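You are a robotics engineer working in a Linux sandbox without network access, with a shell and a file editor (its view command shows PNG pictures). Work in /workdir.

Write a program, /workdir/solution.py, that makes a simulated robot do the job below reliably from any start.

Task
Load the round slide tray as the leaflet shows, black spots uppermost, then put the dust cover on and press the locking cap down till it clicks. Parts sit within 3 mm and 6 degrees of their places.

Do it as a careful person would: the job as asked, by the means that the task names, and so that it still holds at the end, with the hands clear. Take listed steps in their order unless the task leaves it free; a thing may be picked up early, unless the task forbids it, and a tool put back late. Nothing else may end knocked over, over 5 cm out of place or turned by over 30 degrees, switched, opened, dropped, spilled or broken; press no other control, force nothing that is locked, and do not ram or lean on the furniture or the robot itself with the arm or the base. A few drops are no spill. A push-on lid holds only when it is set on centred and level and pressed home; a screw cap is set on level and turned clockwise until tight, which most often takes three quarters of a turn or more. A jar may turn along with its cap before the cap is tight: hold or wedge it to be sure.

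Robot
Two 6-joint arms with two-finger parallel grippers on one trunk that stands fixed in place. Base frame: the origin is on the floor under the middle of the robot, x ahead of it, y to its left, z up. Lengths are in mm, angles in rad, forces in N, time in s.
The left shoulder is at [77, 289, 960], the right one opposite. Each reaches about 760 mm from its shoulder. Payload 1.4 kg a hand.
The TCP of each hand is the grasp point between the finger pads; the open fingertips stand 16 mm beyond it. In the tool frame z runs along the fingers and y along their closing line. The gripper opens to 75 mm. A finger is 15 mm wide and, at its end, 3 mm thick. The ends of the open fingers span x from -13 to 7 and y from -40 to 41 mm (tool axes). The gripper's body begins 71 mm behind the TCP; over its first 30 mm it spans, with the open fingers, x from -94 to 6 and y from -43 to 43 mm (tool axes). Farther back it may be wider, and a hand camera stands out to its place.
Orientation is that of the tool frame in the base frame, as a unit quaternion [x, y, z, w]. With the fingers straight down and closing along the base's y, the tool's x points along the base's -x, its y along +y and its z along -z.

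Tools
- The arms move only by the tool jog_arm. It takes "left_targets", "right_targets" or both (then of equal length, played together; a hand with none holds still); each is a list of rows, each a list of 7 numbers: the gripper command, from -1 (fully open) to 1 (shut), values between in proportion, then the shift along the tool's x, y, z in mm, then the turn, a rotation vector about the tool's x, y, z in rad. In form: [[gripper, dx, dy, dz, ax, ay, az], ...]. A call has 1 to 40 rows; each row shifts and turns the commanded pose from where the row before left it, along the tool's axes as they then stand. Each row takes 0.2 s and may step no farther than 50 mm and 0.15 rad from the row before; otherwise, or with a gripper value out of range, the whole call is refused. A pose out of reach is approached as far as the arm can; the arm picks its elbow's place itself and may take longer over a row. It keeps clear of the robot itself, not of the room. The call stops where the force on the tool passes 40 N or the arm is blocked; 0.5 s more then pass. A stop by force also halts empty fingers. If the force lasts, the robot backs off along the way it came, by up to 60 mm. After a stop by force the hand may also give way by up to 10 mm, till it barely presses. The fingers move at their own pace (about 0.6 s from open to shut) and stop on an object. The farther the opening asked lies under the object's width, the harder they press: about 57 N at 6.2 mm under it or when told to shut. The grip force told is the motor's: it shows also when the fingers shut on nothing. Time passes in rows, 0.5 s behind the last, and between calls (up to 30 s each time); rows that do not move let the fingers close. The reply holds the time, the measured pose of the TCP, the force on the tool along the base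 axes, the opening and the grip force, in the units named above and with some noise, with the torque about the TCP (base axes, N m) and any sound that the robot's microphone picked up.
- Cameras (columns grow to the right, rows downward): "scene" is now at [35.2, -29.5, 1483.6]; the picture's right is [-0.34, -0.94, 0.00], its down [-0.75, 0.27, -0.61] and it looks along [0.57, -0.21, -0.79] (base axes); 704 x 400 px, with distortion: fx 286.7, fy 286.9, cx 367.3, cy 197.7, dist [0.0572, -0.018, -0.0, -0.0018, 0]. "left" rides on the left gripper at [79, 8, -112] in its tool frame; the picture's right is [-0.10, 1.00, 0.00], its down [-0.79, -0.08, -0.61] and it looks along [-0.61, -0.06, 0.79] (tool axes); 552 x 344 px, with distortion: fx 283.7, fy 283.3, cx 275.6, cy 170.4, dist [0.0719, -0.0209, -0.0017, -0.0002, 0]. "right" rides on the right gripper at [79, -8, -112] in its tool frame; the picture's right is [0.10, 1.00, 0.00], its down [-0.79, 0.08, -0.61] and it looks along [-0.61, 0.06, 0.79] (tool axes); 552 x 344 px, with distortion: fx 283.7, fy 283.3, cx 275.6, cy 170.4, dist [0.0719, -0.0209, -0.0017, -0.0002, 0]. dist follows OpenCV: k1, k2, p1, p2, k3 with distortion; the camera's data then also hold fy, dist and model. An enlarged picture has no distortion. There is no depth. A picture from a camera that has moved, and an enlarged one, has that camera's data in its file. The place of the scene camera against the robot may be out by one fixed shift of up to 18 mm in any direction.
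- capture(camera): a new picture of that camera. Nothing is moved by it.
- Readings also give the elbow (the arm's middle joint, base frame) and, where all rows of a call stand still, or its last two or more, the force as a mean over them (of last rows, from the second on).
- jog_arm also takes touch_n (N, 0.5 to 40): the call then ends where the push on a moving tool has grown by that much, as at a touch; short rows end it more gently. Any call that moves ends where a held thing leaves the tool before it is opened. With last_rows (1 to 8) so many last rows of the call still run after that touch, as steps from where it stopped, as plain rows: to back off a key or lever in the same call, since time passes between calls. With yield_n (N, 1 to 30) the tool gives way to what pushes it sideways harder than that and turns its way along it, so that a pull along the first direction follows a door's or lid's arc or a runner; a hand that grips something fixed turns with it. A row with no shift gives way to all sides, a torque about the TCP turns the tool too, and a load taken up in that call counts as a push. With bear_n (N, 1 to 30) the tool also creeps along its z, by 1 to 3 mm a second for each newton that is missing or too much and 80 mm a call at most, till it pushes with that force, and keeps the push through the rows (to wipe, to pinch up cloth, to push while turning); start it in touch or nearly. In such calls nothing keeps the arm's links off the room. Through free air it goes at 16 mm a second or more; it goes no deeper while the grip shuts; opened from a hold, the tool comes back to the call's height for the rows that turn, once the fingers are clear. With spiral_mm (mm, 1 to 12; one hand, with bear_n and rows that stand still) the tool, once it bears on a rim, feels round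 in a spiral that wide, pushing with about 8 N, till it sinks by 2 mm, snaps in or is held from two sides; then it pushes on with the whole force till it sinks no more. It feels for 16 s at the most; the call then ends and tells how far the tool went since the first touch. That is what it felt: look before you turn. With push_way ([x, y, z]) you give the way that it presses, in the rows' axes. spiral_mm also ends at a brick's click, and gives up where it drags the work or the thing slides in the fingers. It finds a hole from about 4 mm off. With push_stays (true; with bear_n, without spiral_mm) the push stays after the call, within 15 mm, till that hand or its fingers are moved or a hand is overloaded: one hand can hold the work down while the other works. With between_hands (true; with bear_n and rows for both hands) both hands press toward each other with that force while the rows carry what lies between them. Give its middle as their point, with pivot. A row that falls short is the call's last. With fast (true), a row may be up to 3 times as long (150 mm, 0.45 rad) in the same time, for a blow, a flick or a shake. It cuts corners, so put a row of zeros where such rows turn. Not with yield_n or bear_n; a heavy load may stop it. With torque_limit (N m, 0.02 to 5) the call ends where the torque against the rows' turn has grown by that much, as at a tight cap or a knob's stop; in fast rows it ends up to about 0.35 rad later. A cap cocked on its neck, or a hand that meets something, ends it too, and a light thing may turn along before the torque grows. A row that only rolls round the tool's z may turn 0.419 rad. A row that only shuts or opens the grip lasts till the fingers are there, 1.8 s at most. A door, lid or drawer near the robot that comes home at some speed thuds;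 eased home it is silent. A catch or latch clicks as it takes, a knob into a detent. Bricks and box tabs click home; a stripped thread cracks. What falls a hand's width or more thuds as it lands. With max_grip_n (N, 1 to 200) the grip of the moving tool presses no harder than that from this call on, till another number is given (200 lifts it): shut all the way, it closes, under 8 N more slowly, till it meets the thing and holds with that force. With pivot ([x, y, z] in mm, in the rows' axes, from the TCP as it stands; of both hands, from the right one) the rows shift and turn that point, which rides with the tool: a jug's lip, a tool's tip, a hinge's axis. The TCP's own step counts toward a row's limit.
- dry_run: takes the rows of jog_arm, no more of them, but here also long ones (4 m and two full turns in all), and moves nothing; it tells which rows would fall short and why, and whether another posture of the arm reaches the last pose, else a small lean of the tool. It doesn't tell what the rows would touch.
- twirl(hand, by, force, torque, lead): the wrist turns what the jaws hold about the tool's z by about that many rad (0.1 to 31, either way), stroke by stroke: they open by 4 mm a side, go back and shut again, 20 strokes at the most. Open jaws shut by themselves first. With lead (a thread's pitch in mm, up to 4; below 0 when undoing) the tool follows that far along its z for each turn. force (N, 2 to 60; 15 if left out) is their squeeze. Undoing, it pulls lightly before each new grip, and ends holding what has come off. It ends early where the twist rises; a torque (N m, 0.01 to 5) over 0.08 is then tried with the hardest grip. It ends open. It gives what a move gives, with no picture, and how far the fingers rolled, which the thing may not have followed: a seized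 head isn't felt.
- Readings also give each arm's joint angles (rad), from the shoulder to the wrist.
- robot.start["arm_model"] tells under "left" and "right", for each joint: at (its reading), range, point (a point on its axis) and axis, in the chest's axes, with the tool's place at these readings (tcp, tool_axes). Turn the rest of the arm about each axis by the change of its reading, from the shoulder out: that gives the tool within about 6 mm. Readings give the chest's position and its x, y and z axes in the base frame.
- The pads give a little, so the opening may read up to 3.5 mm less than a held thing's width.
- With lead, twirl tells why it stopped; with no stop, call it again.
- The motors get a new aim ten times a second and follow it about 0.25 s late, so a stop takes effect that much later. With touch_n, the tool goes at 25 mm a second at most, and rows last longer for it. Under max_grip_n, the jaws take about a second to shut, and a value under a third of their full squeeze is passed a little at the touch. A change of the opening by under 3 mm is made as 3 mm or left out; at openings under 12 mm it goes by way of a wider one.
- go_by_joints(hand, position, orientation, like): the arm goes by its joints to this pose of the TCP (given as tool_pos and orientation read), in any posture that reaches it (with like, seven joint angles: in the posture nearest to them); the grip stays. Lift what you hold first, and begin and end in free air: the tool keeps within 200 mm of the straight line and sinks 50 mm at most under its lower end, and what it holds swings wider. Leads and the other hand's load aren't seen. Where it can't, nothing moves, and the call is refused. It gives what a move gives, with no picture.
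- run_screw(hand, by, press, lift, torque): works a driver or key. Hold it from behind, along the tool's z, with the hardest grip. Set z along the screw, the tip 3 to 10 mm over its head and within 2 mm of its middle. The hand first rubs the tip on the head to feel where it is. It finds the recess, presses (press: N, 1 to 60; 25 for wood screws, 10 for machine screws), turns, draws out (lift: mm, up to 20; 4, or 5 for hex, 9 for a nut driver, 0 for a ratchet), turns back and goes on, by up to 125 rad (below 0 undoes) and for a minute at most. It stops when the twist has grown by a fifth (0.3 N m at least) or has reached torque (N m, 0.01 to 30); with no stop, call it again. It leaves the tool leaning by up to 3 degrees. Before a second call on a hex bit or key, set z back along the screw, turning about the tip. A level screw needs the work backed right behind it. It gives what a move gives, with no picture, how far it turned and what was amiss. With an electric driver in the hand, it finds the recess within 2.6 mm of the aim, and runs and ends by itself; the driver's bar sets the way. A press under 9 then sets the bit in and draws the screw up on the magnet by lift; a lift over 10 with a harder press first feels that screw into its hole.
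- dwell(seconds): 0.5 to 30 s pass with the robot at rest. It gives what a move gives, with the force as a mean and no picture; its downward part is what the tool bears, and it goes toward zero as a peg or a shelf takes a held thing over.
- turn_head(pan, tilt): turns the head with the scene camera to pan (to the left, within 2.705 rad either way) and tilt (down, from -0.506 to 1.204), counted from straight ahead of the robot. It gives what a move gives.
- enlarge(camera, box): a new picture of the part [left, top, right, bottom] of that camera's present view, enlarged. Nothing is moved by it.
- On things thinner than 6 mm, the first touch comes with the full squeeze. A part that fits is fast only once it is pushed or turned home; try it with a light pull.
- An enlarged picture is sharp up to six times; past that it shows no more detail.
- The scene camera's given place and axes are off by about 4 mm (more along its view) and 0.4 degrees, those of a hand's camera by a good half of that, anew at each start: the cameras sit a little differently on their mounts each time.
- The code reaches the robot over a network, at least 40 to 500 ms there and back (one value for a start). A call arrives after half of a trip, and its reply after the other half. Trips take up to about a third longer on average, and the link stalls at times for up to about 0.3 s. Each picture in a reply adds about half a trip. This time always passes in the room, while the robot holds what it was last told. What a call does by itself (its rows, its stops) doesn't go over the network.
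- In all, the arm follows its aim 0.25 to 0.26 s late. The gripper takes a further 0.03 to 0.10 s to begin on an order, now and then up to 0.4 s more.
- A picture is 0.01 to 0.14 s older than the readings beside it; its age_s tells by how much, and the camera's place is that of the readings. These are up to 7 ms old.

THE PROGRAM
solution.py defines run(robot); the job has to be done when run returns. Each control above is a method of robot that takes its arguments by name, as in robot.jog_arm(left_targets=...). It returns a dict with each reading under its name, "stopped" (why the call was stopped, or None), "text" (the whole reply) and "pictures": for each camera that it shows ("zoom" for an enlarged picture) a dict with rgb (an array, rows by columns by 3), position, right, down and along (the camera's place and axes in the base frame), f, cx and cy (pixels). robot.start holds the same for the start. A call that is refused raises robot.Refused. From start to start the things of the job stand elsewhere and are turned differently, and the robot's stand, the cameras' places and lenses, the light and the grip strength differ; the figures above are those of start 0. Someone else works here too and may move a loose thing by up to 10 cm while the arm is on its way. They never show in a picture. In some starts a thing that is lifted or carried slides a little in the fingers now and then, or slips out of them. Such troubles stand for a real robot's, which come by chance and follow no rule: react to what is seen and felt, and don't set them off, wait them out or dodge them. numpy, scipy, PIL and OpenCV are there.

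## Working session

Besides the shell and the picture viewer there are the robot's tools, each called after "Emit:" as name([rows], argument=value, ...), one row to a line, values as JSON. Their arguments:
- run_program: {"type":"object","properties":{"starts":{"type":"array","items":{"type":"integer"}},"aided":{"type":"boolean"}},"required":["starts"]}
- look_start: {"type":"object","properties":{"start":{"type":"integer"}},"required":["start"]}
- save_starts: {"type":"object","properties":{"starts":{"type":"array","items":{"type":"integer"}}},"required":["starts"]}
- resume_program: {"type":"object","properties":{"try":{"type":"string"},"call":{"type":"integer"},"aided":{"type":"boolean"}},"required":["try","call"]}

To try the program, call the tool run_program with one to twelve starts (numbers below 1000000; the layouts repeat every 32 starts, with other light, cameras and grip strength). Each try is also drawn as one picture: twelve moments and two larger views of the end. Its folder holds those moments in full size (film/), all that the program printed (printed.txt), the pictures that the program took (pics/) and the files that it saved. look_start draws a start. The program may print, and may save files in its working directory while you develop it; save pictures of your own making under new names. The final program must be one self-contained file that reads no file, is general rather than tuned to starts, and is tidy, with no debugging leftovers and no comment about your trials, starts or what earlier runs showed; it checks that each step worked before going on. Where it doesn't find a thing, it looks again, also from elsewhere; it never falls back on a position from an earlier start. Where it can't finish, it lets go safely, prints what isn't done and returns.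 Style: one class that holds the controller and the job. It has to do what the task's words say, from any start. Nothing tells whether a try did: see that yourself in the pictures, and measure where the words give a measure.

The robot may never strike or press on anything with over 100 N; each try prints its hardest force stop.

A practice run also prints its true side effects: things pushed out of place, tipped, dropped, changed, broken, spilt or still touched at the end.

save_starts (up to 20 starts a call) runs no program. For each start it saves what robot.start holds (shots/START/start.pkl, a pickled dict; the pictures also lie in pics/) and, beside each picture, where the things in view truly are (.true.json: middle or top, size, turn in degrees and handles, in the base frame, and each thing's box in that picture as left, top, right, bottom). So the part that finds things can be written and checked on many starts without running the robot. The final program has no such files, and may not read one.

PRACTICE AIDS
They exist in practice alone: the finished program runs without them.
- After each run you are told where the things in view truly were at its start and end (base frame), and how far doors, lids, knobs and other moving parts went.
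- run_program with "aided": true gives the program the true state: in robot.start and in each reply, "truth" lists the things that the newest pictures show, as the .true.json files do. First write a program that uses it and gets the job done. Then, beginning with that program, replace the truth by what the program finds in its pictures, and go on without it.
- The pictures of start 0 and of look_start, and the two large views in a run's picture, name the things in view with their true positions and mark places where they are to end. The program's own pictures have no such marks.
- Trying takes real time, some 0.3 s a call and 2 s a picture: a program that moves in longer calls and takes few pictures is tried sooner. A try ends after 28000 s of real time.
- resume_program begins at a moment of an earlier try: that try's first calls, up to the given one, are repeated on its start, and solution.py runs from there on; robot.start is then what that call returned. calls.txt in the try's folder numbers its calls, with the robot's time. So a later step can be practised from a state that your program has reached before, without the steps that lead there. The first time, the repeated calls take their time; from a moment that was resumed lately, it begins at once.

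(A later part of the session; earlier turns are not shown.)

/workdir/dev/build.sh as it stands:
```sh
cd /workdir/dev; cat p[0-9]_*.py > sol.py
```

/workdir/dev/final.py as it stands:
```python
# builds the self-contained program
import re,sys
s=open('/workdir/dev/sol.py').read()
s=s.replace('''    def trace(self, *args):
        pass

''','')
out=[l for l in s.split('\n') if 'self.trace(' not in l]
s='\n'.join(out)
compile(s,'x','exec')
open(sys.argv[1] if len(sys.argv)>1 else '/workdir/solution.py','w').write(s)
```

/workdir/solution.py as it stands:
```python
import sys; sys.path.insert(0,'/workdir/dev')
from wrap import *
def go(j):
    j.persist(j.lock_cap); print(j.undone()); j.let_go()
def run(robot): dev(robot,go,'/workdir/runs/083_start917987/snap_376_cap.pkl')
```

```bash
cd /workdir/dev; sed -n 1,330p p5_job.py
```

```text
    def withdraw(self):
        """Get clear after a mishap.

        The higher hand backs off if it is near the other arm. A low hand opens unless it has a load, rises,
        and comes in if it is far out.
        """
        high = max(HANDS, key=lambda hand: self.spot(hand)[2])
        if self.gap(high, self.place(high)) < 70:
            self.move(high, frame(30 * Z - 110 * self.outward(high, self.spot(high))) @ self.place(high))
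        for hand in HANDS:
            if self.spot(hand)[2] < TABLE + 135:
                if not self.held(hand):
                    self.grip(hand, min(self.now[hand + "_width"] + 10, 75))
                pose = raised(self.place(hand), 65)
                inward = 50 if self.command(hand, pose)[1] is None else 0
                self.move(hand, frame(-inward * self.outward(hand, pose[:3, 3])) @ pose)

    # ------------------------------------------------------------ holding things

    def close_on(self, hand, thing, grasp, width, within):
        """Go along the fingers to a grasp and shut them; breaks off unless they meet about this width."""
        self.settle(hand, grasp, within, (22, 8), back=-grasp[:3, 2])
        arrived = np.linalg.norm(apply(self.place(hand), PINCH) - apply(grasp, PINCH)) < max(within) + 3.5
        for opening in (width - 9, 0) if width > 20 else (0,):  # so that a miss hardly shifts a wide thing
            read = self.grip(hand, opening) if arrived else 0.0
            self.trace("gripped", thing, read)
            if not max(width - 5, 0.8) < read < 1.1 * width + 2.5:
                self.astray.add(thing if self.carrier[thing] == "table" else self.carrier[thing])
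                raise InterruptedError(f"the {hand} hand missed the {name_of(thing)}")

    def carrying(self, thing, pose):
        """The pose of the tool that brings a held thing to this pose."""
        return pose @ inverse(self.place(thing)) @ self.place(self.carrier[thing])

    def bring(self, thing, pose, within, gaps, point):
        """Lower a held thing till this point of it is within tolerances of where the pose has it."""
        goal = self.carrying(thing, pose)
        self.settle(self.carrier[thing], goal, within, gaps, apply(inverse(goal) @ pose, point))

    def watch(self, hand, *things):
        """Measure things with the free hand's camera, as nearly along the working hand's closing line as it can."""
        other, point = OTHER[hand], self.spot(things[-1])
        swing = np.clip(wrap(2 * (heading(self.place(hand)[:3, 1]) - self.bearing(other, point))) / 2, -0.6, 0.6)
        for distance in (400, 470, 540):
            pose = self.viewpoint(other, point, distance, swing, 25 * DEG)
            if pose is not None:
                if self.gap(other, self.place(other)) < 85 or np.linalg.norm(self.spot(other) - pose[:3, 3]) > 45:
                    self.reach(other, pose)
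                self.look(other, *things)
                return
        self.trace("no watcher")

    def lead_in(self, thing, base, target, mouth, point, within):
        """Carry a held thing over its target pose on a base, and lower it there.

        At the height mouth over the target, this point of the thing is about to enter its slot or
        meet the pin. A thing that rests on the bevel there is pressed straight down. One that is held
        up is lifted and aimed again: against the way it slid, or else to and fro along its x.
        """
        hand, shift = self.carrier[thing], np.zeros(2)

        def over(height, shift=(0, 0)):
            return self.place(base) @ target @ frame([*shift, height])

        def miss(height):
            return apply(inverse(over(height)) @ self.place(thing), point) - point

        self.reach(hand, self.carrying(thing, over(mouth + 60)))
        self.check(hand, base, thing)
        for attempt in range(8):
            if attempt % 2 == 0:
                self.bring(thing, over(mouth + 16), (9, 9, 9), (12,), point)
                self.watch(hand, base, thing)
                self.check(hand, base, thing)
            self.bring(thing, over(mouth + 5, shift), (*within, 4.0), (5,), point)
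            for depth, force in ((13, 0), (4, 3), (4, 5.5)):
                self.move(hand, self.pressing(hand, self.carrying(thing, over(mouth - depth, shift)), force), pace=5)
                self.trace("entered", int(force) or depth, shift, miss(mouth - 13))
                if not -6 < miss(mouth)[2] < -1.3:
                    break
            if miss(mouth)[2] < -6:
                self.bring(thing, over(-0.5), (3, 3, 1.5 if thing in ORDER else 4), (), point)
                self.check(hand, base)
                self.trace("down", miss(0))
                if np.all(np.abs(miss(0)) < (7, 5, 20 if thing == "cover" else 9)):
                    return
                raise InterruptedError(f"the {name_of(thing)} did not go into its place")
            slid = miss(mouth)[:2] - shift
            shift = np.clip(shift / 2 - 0.4 * slid, -1.5, 1.5)
            if np.linalg.norm(slid) < 2:
                shift[0] = (-1) ** (attempt + 1) * min(1.2 + 0.4 * attempt, 3)
            self.move(hand, self.carrying(thing, over(mouth + 25)))
        raise InterruptedError(f"the {name_of(thing)} is held up over its place")

    def release(self, thing, base, target):
        """Let go of a thing and back off; breaks off the step unless a camera then sees it there."""
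        hand, things = self.carrier[thing], [thing] if base == "table" else [base, thing]
        self.stand(thing, base, target)
        self.grip(hand, 13 if thing in ORDER else WIDTHS[thing] + 26)
        self.move(hand, backed(self.place(hand), 55))
        self.look(hand, *things)
        self.watch(hand, *things)
        self.trace("released", thing, step_of(inverse(self.place(base) @ target) @ self.place(thing)) * [1, 1, 1, 57, 57, 57])
        if thing in self.astray:
            self.astray.update(things)
            raise InterruptedError(f"the {name_of(thing)} is not seen in its place")

    def put_back(self, hand):
        """Return what a hand holds, if anything, to where it was taken from."""
        thing = self.held(hand)
        if thing is None:
            return
        base, target = self.origin[thing]
        if thing in ORDER:
            if (self.place(base) @ target)[:3, 1] @ self.place(thing)[:3, 1] < 0:
                target = target @ upright(0 * Z, math.pi)
            mouth = RIM_TOP - SLOT_FLOOR if base == "tray" else RACK_TOP - RACK_FLOOR
            self.lead_in(thing, base, target, mouth, -Z * SLIDE / 2, (1.0, 0.7))
        else:
            self.reach(hand, self.carrying(thing, raised(self.place(base) @ target, 65)))
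            self.bring(thing, self.place(base) @ target, (4, 4, 2), (20,), 0 * Z)
        self.release(thing, base, target)

    # ------------------------------------------------------------ sliding things about

    def handle(self, thing):
        """What a thing is held by: a covered tray by its cover."""
        return "cover" if self.carrier["cover"] == thing else thing

    def free(self, thing, ways):
        """Those of these ways along which a thing can be slid without meeting another or nearing the table's brink."""
        spot, radius = self.spot(thing), corners(thing)[-1, 0]
        gap, brink = radius + (30 if thing == "cap" else 12), min(self.to_brink(spot), 22 + radius / 3)
        return [way for way in ways
                if self.room(spot + np.outer([0.6, 1], way), thing).min() > gap and self.to_brink(spot + way) > brink]

    def ways_in(self, hand, thing):
        """Ways that take a thing nearer to an arm, the best first."""
        return [-length * radial(np.array(self.bearing(hand, self.spot(thing)) + swing * DEG))
                for length in (110, 80, 50) for swing in (0, 15, -15, 30, -30, 45, -45)]

    def plan_draw(self, thing, ways):
        """A hand, its flat grasp on a thing, and the first of these ways that is free; or None."""
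        handle, ways = self.handle(thing), self.free(thing, ways)
        grips = itertools.product(self.nearest(thing), FLAT_GRIPS[handle], (0, 15, -15, 30, -30)) if ways else ()
        for hand, (tilt, hold, short, bend), swing in grips:
            azimuth = self.bearing(hand, self.spot(thing)) + swing * DEG
            grasp = taking(self.spot(handle) - short * radial(np.array(azimuth)) + Z * hold, azimuth, tilt * DEG)
            if self.reachable(hand, grasp, backed(grasp, 70), bend=bend, low=True):
                for way in ways:
                    if self.reachable(hand, frame(way + 4 * Z) @ grasp, low=True, but=thing):
                        return hand, grasp, way
        return None

    def draw(self, thing, ways, hand):
        """Slide a thing over the table along one of these ways, if after a close look this hand can."""
        handle = self.handle(thing)
        self.park(OTHER[hand])
        self.grip(hand, WIDTHS[handle] + 26)
        self.inspect(hand, thing, 0, 40 * DEG)
        plan = self.plan_draw(thing, ways)
        if plan and plan[0] == hand:
            grasp, way = plan[1:]
            self.trace("drag", hand, thing, math.acos(-grasp[2, 2]) / DEG, apply(grasp, PINCH) - self.spot(handle), self.distance(hand, thing), way)
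            self.reach(hand, backed(grasp, 70))
            self.close_on(hand, handle, grasp, WIDTHS[handle], (3, 2, 2))
            self.astray.add(thing)
            pull = gone = 0 * way
            for _ in range(2):
                pull = pull + way - gone
                self.move(hand, frame(pull + 4 * Z) @ grasp, pace=6)
                gone = (self.spot(hand) - grasp[:3, 3]) * [1, 1, 0]
                self.trace("gone", gone, self.now[hand + "_wrist_force"])
            self.move(hand, frame(gone) @ grasp)
            self.grip(hand, WIDTHS[handle] + 26)
            self.move(hand, frame(gone + 60 * Z) @ grasp)
            self.find(thing)

    def helpful_draws(self, plan):
        """Short ways, over the free ground, by which to slide a thing so that a plan can be made."""
        things = [thing for thing in ("tray", "cap", "cover") if self.carrier[thing] == "table"]
        for length, thing, side in itertools.product((35, 65), things, COMPASS[::2]):
            way, bounds = length * side, self.ground + 10 - corners(thing)[-1, 0]
            draw = np.all(COMPASS @ (self.spot(thing) + way) < bounds) and self.plan_draw(thing, [way])
            rest, self.rest[thing] = self.rest[thing], frame(way) @ self.rest[thing]
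            helps = draw and plan()
            self.rest[thing] = rest
            if helps:
                yield thing, [way], draw[0]

    def make_way(self, plan):
        """What a plan gives, if need be after the tray, the cap or the cover has been slid aside; or None."""
        for _ in range(3):
            found = plan()
            draw = None if found else next(self.helpful_draws(plan), None)
            if draw is None:
                return found
            self.draw(*draw)
        return plan()

    def draw_near(self, thing):
        """While a thing on the table lies at the end of the reach, slide it nearer."""
        for attempt in range(5):
            hand = self.nearest(thing)[0]
            beyond = self.distance(hand, thing) - FAR
            if self.carrier[thing] != "table" or beyond < (15 if attempt else 0):
                return
            if thing == "cover" and beyond > 45 and attempt < 3 and self.draw_in(hand):
                continue
            ways = self.ways_in(hand, thing)
            plan = self.make_way(lambda: self.plan_draw(thing, ways))
            if not plan:
                return
            self.draw(thing, ways, plan[0])

    # ------------------------------------------------------------ the tray

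    def survey(self):
        """Learn the arms' errors from views of the tray, which must stay put meanwhile, and find all parts."""
        self.forget()
        before = self.find("tray")
        for hand in HANDS:
            for swing, tilt in ((0, 15), (40, 20), (-40, 30)):
                self.inspect(hand, "tray", swing * DEG, tilt * DEG)
            self.park(hand)
        if np.linalg.norm(self.find("tray") - before) > 8:
            raise InterruptedError("the tray was moved")
        for thing in ("rack", "cover", "cap"):
            self.find(thing)
        self.outline_table()

    def pin_arc(self, hand, stroke, tilt):
        """The poses of a tool that turns the tray by its pin."""
        point, swings = self.spot("tray") + Z * HOLDS["tray"], np.linspace(-stroke / 2, stroke / 2, 9)
        return [taking(point, self.bearing(hand, point) + swing, tilt) for swing in swings]

    def plan_turn(self, angle):
        """The hand, stroke and tilt for as much of this turn as an arm can make with a well bent elbow."""
        for most, bend in ((1.7, 1.0), (1.1, 1.0), (0.6, 1.0), (0.6, 0.7)):
            for tilt in np.arange(15, 66, 10) * DEG:
                for hand in self.nearest("tray"):
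                    poses = self.pin_arc(hand, np.clip(angle, -most, most), tilt)
                    if self.reachable(hand, *poses[::2], backed(poses[0], 80), backed(poses[-1], 60), bend=bend):
                        return hand, np.clip(angle, -most, most), tilt
        raise RuntimeError("no arm can turn the tray")

    def turn_tray(self, angle):
        """Lift the tray a little by its pin and turn it on its place, by as much of this angle as one stroke allows."""
        hand, stroke, tilt = self.plan_turn(angle)
        self.trace("turn", hand, stroke / DEG, tilt / DEG)
        self.park(OTHER[hand])
        self.grip(hand, 40)
        self.reach(hand, backed(self.pin_arc(hand, stroke, tilt)[0], 80))
        self.check(hand, "tray")
        poses = self.pin_arc(hand, stroke, tilt)
        self.close_on(hand, "tray", poses[0], WIDTHS["tray"], (2, 2, 2.5))
        before, lead = self.place(hand), self.lead[hand]
        last = frame(np.clip(self.home["tray"] - self.spot("tray"), -15, 15)) @ poses[-1]
        self.astray.add("tray")
        self.lead[hand] = lead + np.r_[7 * self.outward(hand, before[:3, 3]) + 15 * Z, 0, 0, 0]
        self.settle(hand, raised(poses[0], 5), (4, 4, 2.5), (), twist=0.1)
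        heave = self.lead[hand] - lead
        self.move(hand, *(raised(pose, 5) for pose in poses[1:]), pace=30)
        self.settle(hand, raised(last, 5), (3, 3, 4), (), twist=0.1)
        self.trace("rise", apply(self.place(hand), PINCH) - apply(before, PINCH))
        self.move(hand, raised(last, -4), pace=6)
        self.lead[hand] = self.lead[hand] - heave
        self.move(hand, last)
        self.trace("rise", apply(self.place(hand), PINCH) - apply(before, PINCH))
        self.put("tray", "table", self.place(hand) @ inverse(before) @ self.place("tray"), ON_TABLE, 0.4)
        self.astray.discard("tray")
        self.grip(hand, 40)
        self.move(hand, backed(self.place(hand), 60))
        self.inspect(hand, "tray", stroke / 2)

    # ------------------------------------------------------------ the slides

    def facings(self, hand, tilt, bend):
        """The swings, from the line of the arm, at which it can set a slide into the tray."""
        tray, swings = self.spot("tray"), []
        for swing in np.arange(-40, 41, 10) * DEG:
            azimuth = self.bearing(hand, tray) + swing
            pose = taking(apply(upright(tray, azimuth + math.pi) @ seat(0), SLIDE_HOLD), azimuth, tilt)
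            if self.reachable(hand, pose, raised(pose, 90), bend=bend):
                swings.append(swing)
        return swings

    def slide_grasp(self, hand, slide, tilt):
        """The tool's pose at a slide that stands with this pose, pointing along it and away from the arm."""
        bearing = self.bearing(hand, slide[:3, 3])
        return taking(apply(slide, SLIDE_HOLD), bearing + wrap(2 * (heading(slide[:3, 0]) - bearing)) / 2, tilt)

    def can_pinch(self, hand, slide, tilt, bend):
        grasp = self.slide_grasp(hand, slide, tilt)
        return self.reachable(hand, grasp, backed(grasp, 55), raised(grasp, 70), bend=bend)

    def turn_for(self, hand, slot, swings):
        """By how much the tray must be turned for this slot to face the hand at one of these swings."""
        swing = wrap(heading((self.place("tray") @ seat(slot))[:3, 0]) - self.bearing(hand, self.spot("tray")))
        return 0.0 if np.abs(np.array(swings) - swing).min() < 0.09 else wrap(swings[-1 - (len(swings) > 2)] - swing)

    def plan_slide(self, slot, slide):
        """How best to load a slide that has this pose: the hand, its tilt, the turn the tray needs first, no relay."""
        ways = []
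        for bend, least, steepest in ((0.8, 4, 55), (0.55, 3, 60), (0.45, 1, 65)):
            for hand, tilt in itertools.product(HANDS, np.arange(10, steepest + 1, 5) * DEG):
                swings = self.facings(hand, tilt, bend) if self.can_pinch(hand, slide, tilt, bend) else []
                if len(swings) >= least:
                    angle = self.turn_for(hand, slot, swings)
                    askew = abs(wrap(2 * (heading(slide[:3, 0]) - self.bearing(hand, slide[:3, 3])))) / 2
                    cost = abs(tilt - 25 * DEG - self.lean) + 0.3 * askew - 0.04 * len(swings) + 0.15 * bool(angle)
                    ways.append((cost, hand, tilt, angle, None))
            if ways:
                return min(ways)[1:]
        return None

    def plan_relay(self, slot):
        """How to move a slide to a free slot of the rack, to be loaded from there: hand, tilt, no turn, that slot."""
        for index in sorted(set(range(8)) - set(self.racked), key=lambda index: abs(index - 3.5)):
            slides = self.place(ORDER[slot]), self.place("rack") @ berth(index)
            for tilt, hand in itertools.product(np.r_[25:66:5, 20:-21:-5] * DEG, HANDS):
                if all(self.can_pinch(hand, slide, tilt, 0.45) for slide in slides):
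                    if self.plan_slide(slot, slides[1]):
                        return hand, tilt, 0.0, index
                    break
        return None

    def pick_slide(self, hand, colour, tilt):
        """Pinch a standing slide near its top and lift it out."""
        base = self.carrier[colour]
```

```bash
cd /workdir/dev; sed -n '331,$p' p5_job.py
```

```text
        self.park(OTHER[hand])
        self.grip(hand, 24 if base == "rack" else 14)
        self.reach(hand, backed(self.slide_grasp(hand, self.place(colour), tilt), 55))
        self.check(hand, base, colour)
        grasp = self.slide_grasp(hand, self.place(colour), tilt)
        self.close_on(hand, colour, grasp, SLIDE_THICK, (2.0, 1.0, 2.0))
        self.check(hand, base)
        tool = self.place(hand)
        local = inverse(tool) @ self.place(colour)
        if np.linalg.norm(apply(local, SLIDE_HOLD) - PINCH) > 9:
            raise InterruptedError(f"the {hand} hand is not where the {colour} slide is")
        up = unit(local[:3, 2] * [1, 0, 1])
        self.origin[colour] = base, self.rest[colour]
        pinched = frame(local[:3, 3] * [1, 0, 1], np.c_[np.cross(Y, up), Y, up])
        self.put(colour, hand, tool @ pinched, IN_PINCH, 0.3, SLIDE_HOLD)
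        self.move(hand, raised(grasp, 25), raised(grasp, 70))

    def insert_slide(self, slot):
        """Lower the held slide into its slot, a little toward the outer wall; put it back if the slot faces away."""
        colour = ORDER[slot]
        hand, goal = self.carrier[colour], self.carrying(colour, self.place("tray") @ seat(slot))
        swing = wrap(heading(goal[:3, 1]) - math.pi / 2 - self.bearing(hand, self.spot("tray")))
        if abs(swing) > 55 * DEG or not all(self.in_range(hand, raised(goal, rise), 0.03, 0.35) for rise in (0, 90)):
            return self.put_back(hand)
        self.lead_in(colour, "tray", seat(slot) @ frame(-0.4 * X), RIM_TOP - SLOT_FLOOR, -Z * SLIDE / 2, (1.0, 0.7))
        self.release(colour, "tray", seat(slot))

    def seated(self, slot):
        if slot not in self.loaded or ORDER[slot] in self.astray:
            return False
        miss = inverse(self.place("tray") @ seat(slot)) @ self.place(ORDER[slot])
        return np.linalg.norm(miss[:3, 3]) < 2.5 and miss[2, 2] > math.cos(5 * DEG)

    def load(self, slot):
        """Do what this slot's slide needs next, until it is seen to sit in it."""
        colour = ORDER[slot]
        for _ in range(12):
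            if self.seated(slot):
                return
            if self.carrier[colour] in HANDS:
                self.insert_slide(slot)
                continue
            self.draw_near("tray")
            plan = self.make_way(lambda: self.plan_slide(slot, self.place(colour)) or self.plan_relay(slot))
            if not plan:
                raise RuntimeError(f"no arm can take the {colour} slide to the tray")
            hand, tilt, angle, relay = plan
            self.trace("plan", colour, hand, tilt / DEG, angle / DEG, relay)
            if angle:
                self.turn_tray(angle)
                continue
            self.pick_slide(hand, colour, tilt)
            if relay is not None:
                self.origin[colour] = "rack", berth(relay)
                self.put_back(hand)
        raise RuntimeError(f"the {colour} slide could not be seated")

    # ------------------------------------------------------------ the cover and the cap

    def round_grasp(self, hand, thing, spot, tilt, bend, opening=0.0):
        """The least swung pose at which the tool can hold a round thing that stands at this spot, or None.

        If it is to be taken there, with fingers of this opening, they need room and the camera a free view.
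        """
        point = spot + Z * HOLDS[thing]
        for swing in sorted(np.arange(-90, 91, 15) * DEG, key=abs):
            pose = taking(point, self.bearing(hand, point) + swing, tilt)
            fingers = apply(pose, [(x, side * (opening / 2 + 6), 8) for x in (0, -20) for side in (1, -1)])
            if opening and (self.room(fingers, thing).min() < 10 or self.hidden(thing, hand, backed(pose, 50))):
                continue
            if self.reachable(hand, pose, backed(pose, 50), raised(pose, 70), bend=bend):
                return pose
        return None

    def plan_round(self, thing):
        """The hand and tilt that best suit taking a round thing to the pin, or None."""
        for bend in (0.8, 0.55):
            for tilt in sorted(np.arange(-45, 56, 5) * DEG, key=lambda tilt: abs(tilt - 16 * DEG - self.lean)):
                for hand in self.nearest(thing):
                    if max(self.distance(hand, thing), self.distance(hand, "tray")) < 760 and all(
                            self.round_grasp(hand, thing, spot, tilt, bend, opening) is not None for spot, opening in
                            ((self.spot(thing), WIDTHS[thing] + 20), (self.spot("tray") + Z * ON_TRAY[thing], 0))):
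                        return hand, tilt
        return None

    def way_out(self, thing, spot, gap):
        """The shortest level way that takes a round thing this far from the robot's plate, best over free ground."""
        ways, radius = np.vstack([length * COMPASS for length in range(0, 200, 10)]), corners(thing)[-1, 0]
        ways = ways[np.linalg.norm(from_plate(spot + ways)[:, :2], axis=1) > gap]
        free = np.minimum(self.room(spot + ways, thing) - 5, (self.ground - (spot + ways) @ COMPASS.T).min(1))
        return ways[np.argmin(np.linalg.norm(ways, axis=1) + 3 * np.maximum(radius - free, 0) * ways.any(1))]

    def rub(self, hand, pose, way):
        """From this pose just over the cover, bear on its top with the shut fingertips and drag it this way."""
        self.park(OTHER[hand])
        self.grip(hand, 0)
        self.reach(hand, raised(pose, 50))
        self.check(hand, "cover")
        self.settle(hand, pose, (3, 3, 2), (12,))
        self.astray.add("cover")
        pressed = self.pressing(hand, raised(pose, -5), 6.5)
        self.move(hand, pressed, frame(way) @ pressed, frame(way) @ pose, pace=9)
        self.move(hand, raised(self.place(hand), 70))
        self.find("cover")

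    def plan_rub(self, hand):
        """The pose and the way by which a hand, rolled on its side for a better hold, drags the cover in; or None."""
        ways = self.free("cover", self.ways_in(hand, "cover"))
        for way, tilt, roll in itertools.product(ways, (52, 60, 68), (-90, 90)):
            point = self.spot("cover") + 64 * unit(way) + Z * (COVER_TOP + 8)
            pose = taking(point, self.bearing(hand, point), tilt * DEG) @ upright(0 * Z, roll * DEG)
            if self.to_brink(point + way) > 15 and self.reachable(
                    hand, pose, raised(pose, 50), frame(way) @ pose, bend=0.7, but="cover"):
                return pose, way
        return None

    def draw_in(self, hand):
        """Drag the cover nearer with a fingertip, as its knob is beyond a sure grip; tells whether that was tried."""
        self.park(OTHER[hand])
        self.inspect(hand, "cover", 0, 40 * DEG)
        plan = self.make_way(lambda: self.plan_rub(hand))
        if plan:
            self.trace("draw in", hand, self.distance(hand, "cover"), math.acos(-plan[0][2, 2]) / DEG, plan[1])
            self.rub(hand, *plan)
        return bool(plan)

    def draw_out(self):
        """While the cover's knob is too near the robot's plate, slide the cover out with the fingertips on its top."""
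        for _ in range(4):
            hand, spot = self.nearest("cover")[0], self.spot("cover")
            if self.carrier["cover"] != "table" or np.linalg.norm(from_plate(spot)[:2]) > 42:
                return
            way = self.way_out("cover", spot, 58)
            sides = COMPASS[np.argsort(-COMPASS @ way)]
            poses = (self.round_grasp(hand, "cover", spot + 75 * side, 0.0, 0.55) for side in sides)
            pose = next((pose for pose in poses if pose is not None), None)
            if pose is None:
                return
            self.trace("draw out", hand, way)
            self.rub(hand, pose, way + 20 * unit(way))

    def pick_round(self, hand, thing, tilt):
        """Grip the cover by its knob or the cap by its sides, and lift it clear of the robot."""
        hold, width = HOLDS[thing], WIDTHS[thing]
        self.park(OTHER[hand])
        self.grip(hand, width + 20)
        azimuth = heading(self.round_grasp(hand, thing, self.spot(thing), tilt, 0.55, width + 20)[:3, 1]) - math.pi / 2
        self.inspect(hand, thing, wrap(azimuth - self.bearing(hand, self.spot(thing))), tilt, 230)
        grasp = taking(self.spot(thing) + Z * hold, azimuth, tilt)
        if not self.reachable(hand, grasp, slack=0.05, bend=0.45):
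            raise InterruptedError(f"the {thing} must be taken in another way")
        self.reach(hand, backed(grasp, 50))
        self.check(hand, thing)
        grasp = taking(self.spot(thing) + Z * hold, azimuth, tilt)
        self.close_on(hand, thing, grasp, width, (1.5, 1.5, 1.5))
        pose = self.place(thing)
        pose = pose @ upright(0 * Z, azimuth - heading(pose[:3, 0]))
        self.origin[thing] = self.carrier[thing], inverse(self.place(self.carrier[thing])) @ pose
        aside = apply(inverse(self.place(hand)), apply(pose, Z * hold))[1]
        self.put(thing, hand, frame(-aside * self.place(hand)[:3, 1]) @ pose, IN_GRIP, 0.4, Z * hold)
        way = self.way_out(thing, pose[:3, 3], corners(thing)[-1, 0] + 15)
        if way.any():
            self.settle(hand, raised(grasp, 25), (5, 5, 3), (), twist=0.1)
            self.move(hand, frame(way) @ raised(grasp, 25), pace=8)
        self.move(hand, frame(way) @ raised(grasp, 65))

    def set_on_pin(self, thing, mouth):
        """Take the cover or the cap, unless it is in a hand already, and lower it over the pin; gives its target."""
        if self.carrier[thing] not in HANDS:
            self.draw_near("tray")
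            self.draw_near(thing)
            plan = self.make_way(lambda: self.plan_round(thing))
            if not plan:
                raise RuntimeError(f"no arm can take the {thing} to the tray")
            self.trace("plan", thing, plan[0], plan[1] / DEG)
            self.pick_round(plan[0], thing, plan[1])
        hand, spot = self.carrier[thing], self.spot("tray") + Z * ON_TRAY[thing]
        tool = self.place(hand)
        tilt = math.atan2(-tool[2, 0], -tool[2, 2])
        goal = self.round_grasp(hand, thing, spot, tilt, 0.4)
        if goal is None:
            self.put_back(hand)
            raise InterruptedError(f"the {hand} arm can't take the {thing} to the tray")
        yaw = heading(self.place(thing)[:3, 0]) + heading(goal[:3, 1]) - heading(tool[:3, 1])
        target = inverse(self.place("tray")) @ upright(spot, yaw)
        self.lead_in(thing, "tray", target, mouth - ON_TRAY[thing], Z * 10, (1.0, 1.0))
        return target

    def on_tray(self, thing):
        """Whether the cover or the cap is seen to sit level, centred and right down on the tray."""
        if self.carrier.get(thing) != "tray" or thing in self.astray:
            return False
        pose = inverse(self.place("tray")) @ self.place(thing)
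        return np.linalg.norm(pose[:3, 3] - Z * ON_TRAY[thing]) < 4.5 and pose[2, 2] > math.cos(4 * DEG)

    def fit_cover(self):
        if not self.on_tray("cover"):
            self.draw_out()
            self.release("cover", "tray", self.set_on_pin("cover", PIN_TOP - 16))
        if not self.on_tray("cover"):
            raise InterruptedError("the cover does not sit right")

    def lock_cap(self):
        """Set the cap on the pin and press it ever harder, until it clicks."""
        if self.clicked and self.carrier["cap"] == "tray":
            return
        self.clicked = False
        target = self.set_on_pin("cap", PIN_TOP)
        hand = self.carrier["cap"]
        for depth in range(12, 61, 12):
            if self.clicked or self.now[hand + "_wrist_force"][2] > 25:
                break
            self.move(hand, self.carrying("cap", raised(self.place("tray") @ target, -depth)))
            self.trace("press", depth, self.now[hand + "_wrist_force"], self.spot("cap") - apply(self.place("tray"), target[:3, 3]))
        self.move(hand, raised(self.place(hand), 2))
        self.release("cap", "tray", target)
        if not self.clicked:
            raise InterruptedError("the cap did not click")

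    # ------------------------------------------------------------ the job

    def persist(self, step, *details):
        """Do a step; after a mishap get clear, find what has gone astray and go on from there."""
        for attempt, lean in enumerate(LEANS):
            self.lean = lean
            try:
                if attempt:
                    self.withdraw()
                for thing in [thing for thing in THINGS if thing in self.astray and step != self.survey]:
                    self.find(thing)
                return step(*details)
            except InterruptedError as mishap:
                self.trace("MISHAP", mishap)
                print(f"Mishap: {mishap}.")
        raise RuntimeError("too many mishaps")

    def let_go(self):
        """Leave off safely: put back what is held, as far as that works, and take the hands away."""
        for hand in HANDS:
            try:
                self.astray.clear()
                self.persist(self.put_back, hand)
                self.withdraw()
                self.park(hand)
            except (RuntimeError, InterruptedError, self.robot.Refused) as trouble:
                print(f"The {hand} hand could not get clear: {trouble}.")

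    def undone(self):
        steps = [f"loading the {colour} slide" for slot, colour in enumerate(ORDER) if not self.seated(slot)]
        steps += [] if self.on_tray("cover") else ["putting the cover on"]
        return steps + ([] if self.clicked and self.on_tray("cap") else ["locking the cap"])

    def work(self):
        try:
            self.persist(self.survey)
            for slot in range(len(ORDER)):
                self.persist(self.load, slot)
            self.persist(self.fit_cover)
            self.persist(self.lock_cap)
        except (RuntimeError, self.robot.Refused) as trouble:
            self.trace("MISHAP", "GAVE UP", trouble)
            print(f"Gave up: {trouble}.")
        undone = self.undone()
        self.let_go()
        print("Not done: " + ", ".join(undone) + "." if undone else "The tray is loaded, covered and locked.")


def run(robot):
    SlideTrayJob(robot).work()
```

```bash
cd /workdir/dev && sh build.sh && python3 final.py && python3 unused.py; awk 'length>120{print FILENAME": "FNR": "length}' ../solution.py; wc -l ../solution.py; cp ../solution.py final_c.py; grep -n "trace\|open(\|pickle\|/workdir\|truth" ../solution.py; sed -n 1,40p ../solution.py; python3 -c "
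import ast;t=ast.parse(open('/workdir/solution.py').read());print([n.name for n in ast.walk(t) if isinstance(n,ast.ClassDef)])"
```

```text
unused ['__init__', 'run']
long []
>120 0
1865 ../solution.py
"""Load the round slide tray, put its dust cover on and click the locking cap home.

Lengths are in mm and angles in rad; a pose is a 4 x 4 matrix. The arms are soft and their
readings are some degrees off, so every grasp and every placing is aimed by fitting a model
of the part to a picture from the camera of the hand that does it.
"""
import contextlib
import copy
import itertools
import math
import re
from types import SimpleNamespace

import cv2
import numpy as np
from scipy.optimize import linear_sum_assignment
from scipy.spatial.transform import Rotation

# The leaflet's order, clockwise from the red mark.
ORDER = ("blue", "yellow", "red", "white", "green", "orange", "purple", "pink")

# Sizes of the parts; heights count from the table.
TABLE = 740.0
SLIDE, SLIDE_THICK = 50.0, 3.0
TRAY_R, TRAY_TOP, RIM_R, RIM_TOP = 88.0, 31.2, 83.0, 33.2
SLOT_R, SLOT_HALF, SLOT_FLOOR, PITCH = 57.0, 2.05, 6.0, math.pi / 6
HUB_R, HUB_TOP, PIN_R, PIN_TOP = 19.8, 57.2, 6.0, 88.0
RACK_PITCH, RACK_TOP, RACK_HALF, RACK_FLOOR, RACK_GAP = 36.0, 22.0, 33.0, 6.0, 4.6
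COVER_R, COVER_TOP, KNOB_R = 92.2, 18.0, 20.0
CAP_R, CAP_TOP = 12.6, 20.0

# The tints that edges are sought by; an edge's layer is its tint's number here, 0 is brightness.
TINTS = {"bright": None, "blue": (36, 66, 142), "yellow": (209, 180, 50), "red": (130, 23, 20),
         "white": (220, 215, 215), "green": (46, 110, 58), "orange": (180, 92, 34), "purple": (88, 48, 132),
         "pink": (208, 134, 157), "any": None, "clear": (122, 118, 116), "wood": (163, 127, 89)}
LAYERS = list(TINTS)

X, Y, Z = np.eye(3)
SLIDE_HALF, FILM_HALF = np.array([SLIDE, SLIDE_THICK, SLIDE]) / 2, np.array([18, 2.4, 13])
DEG = math.pi / 180
['SlideTrayJob']
```

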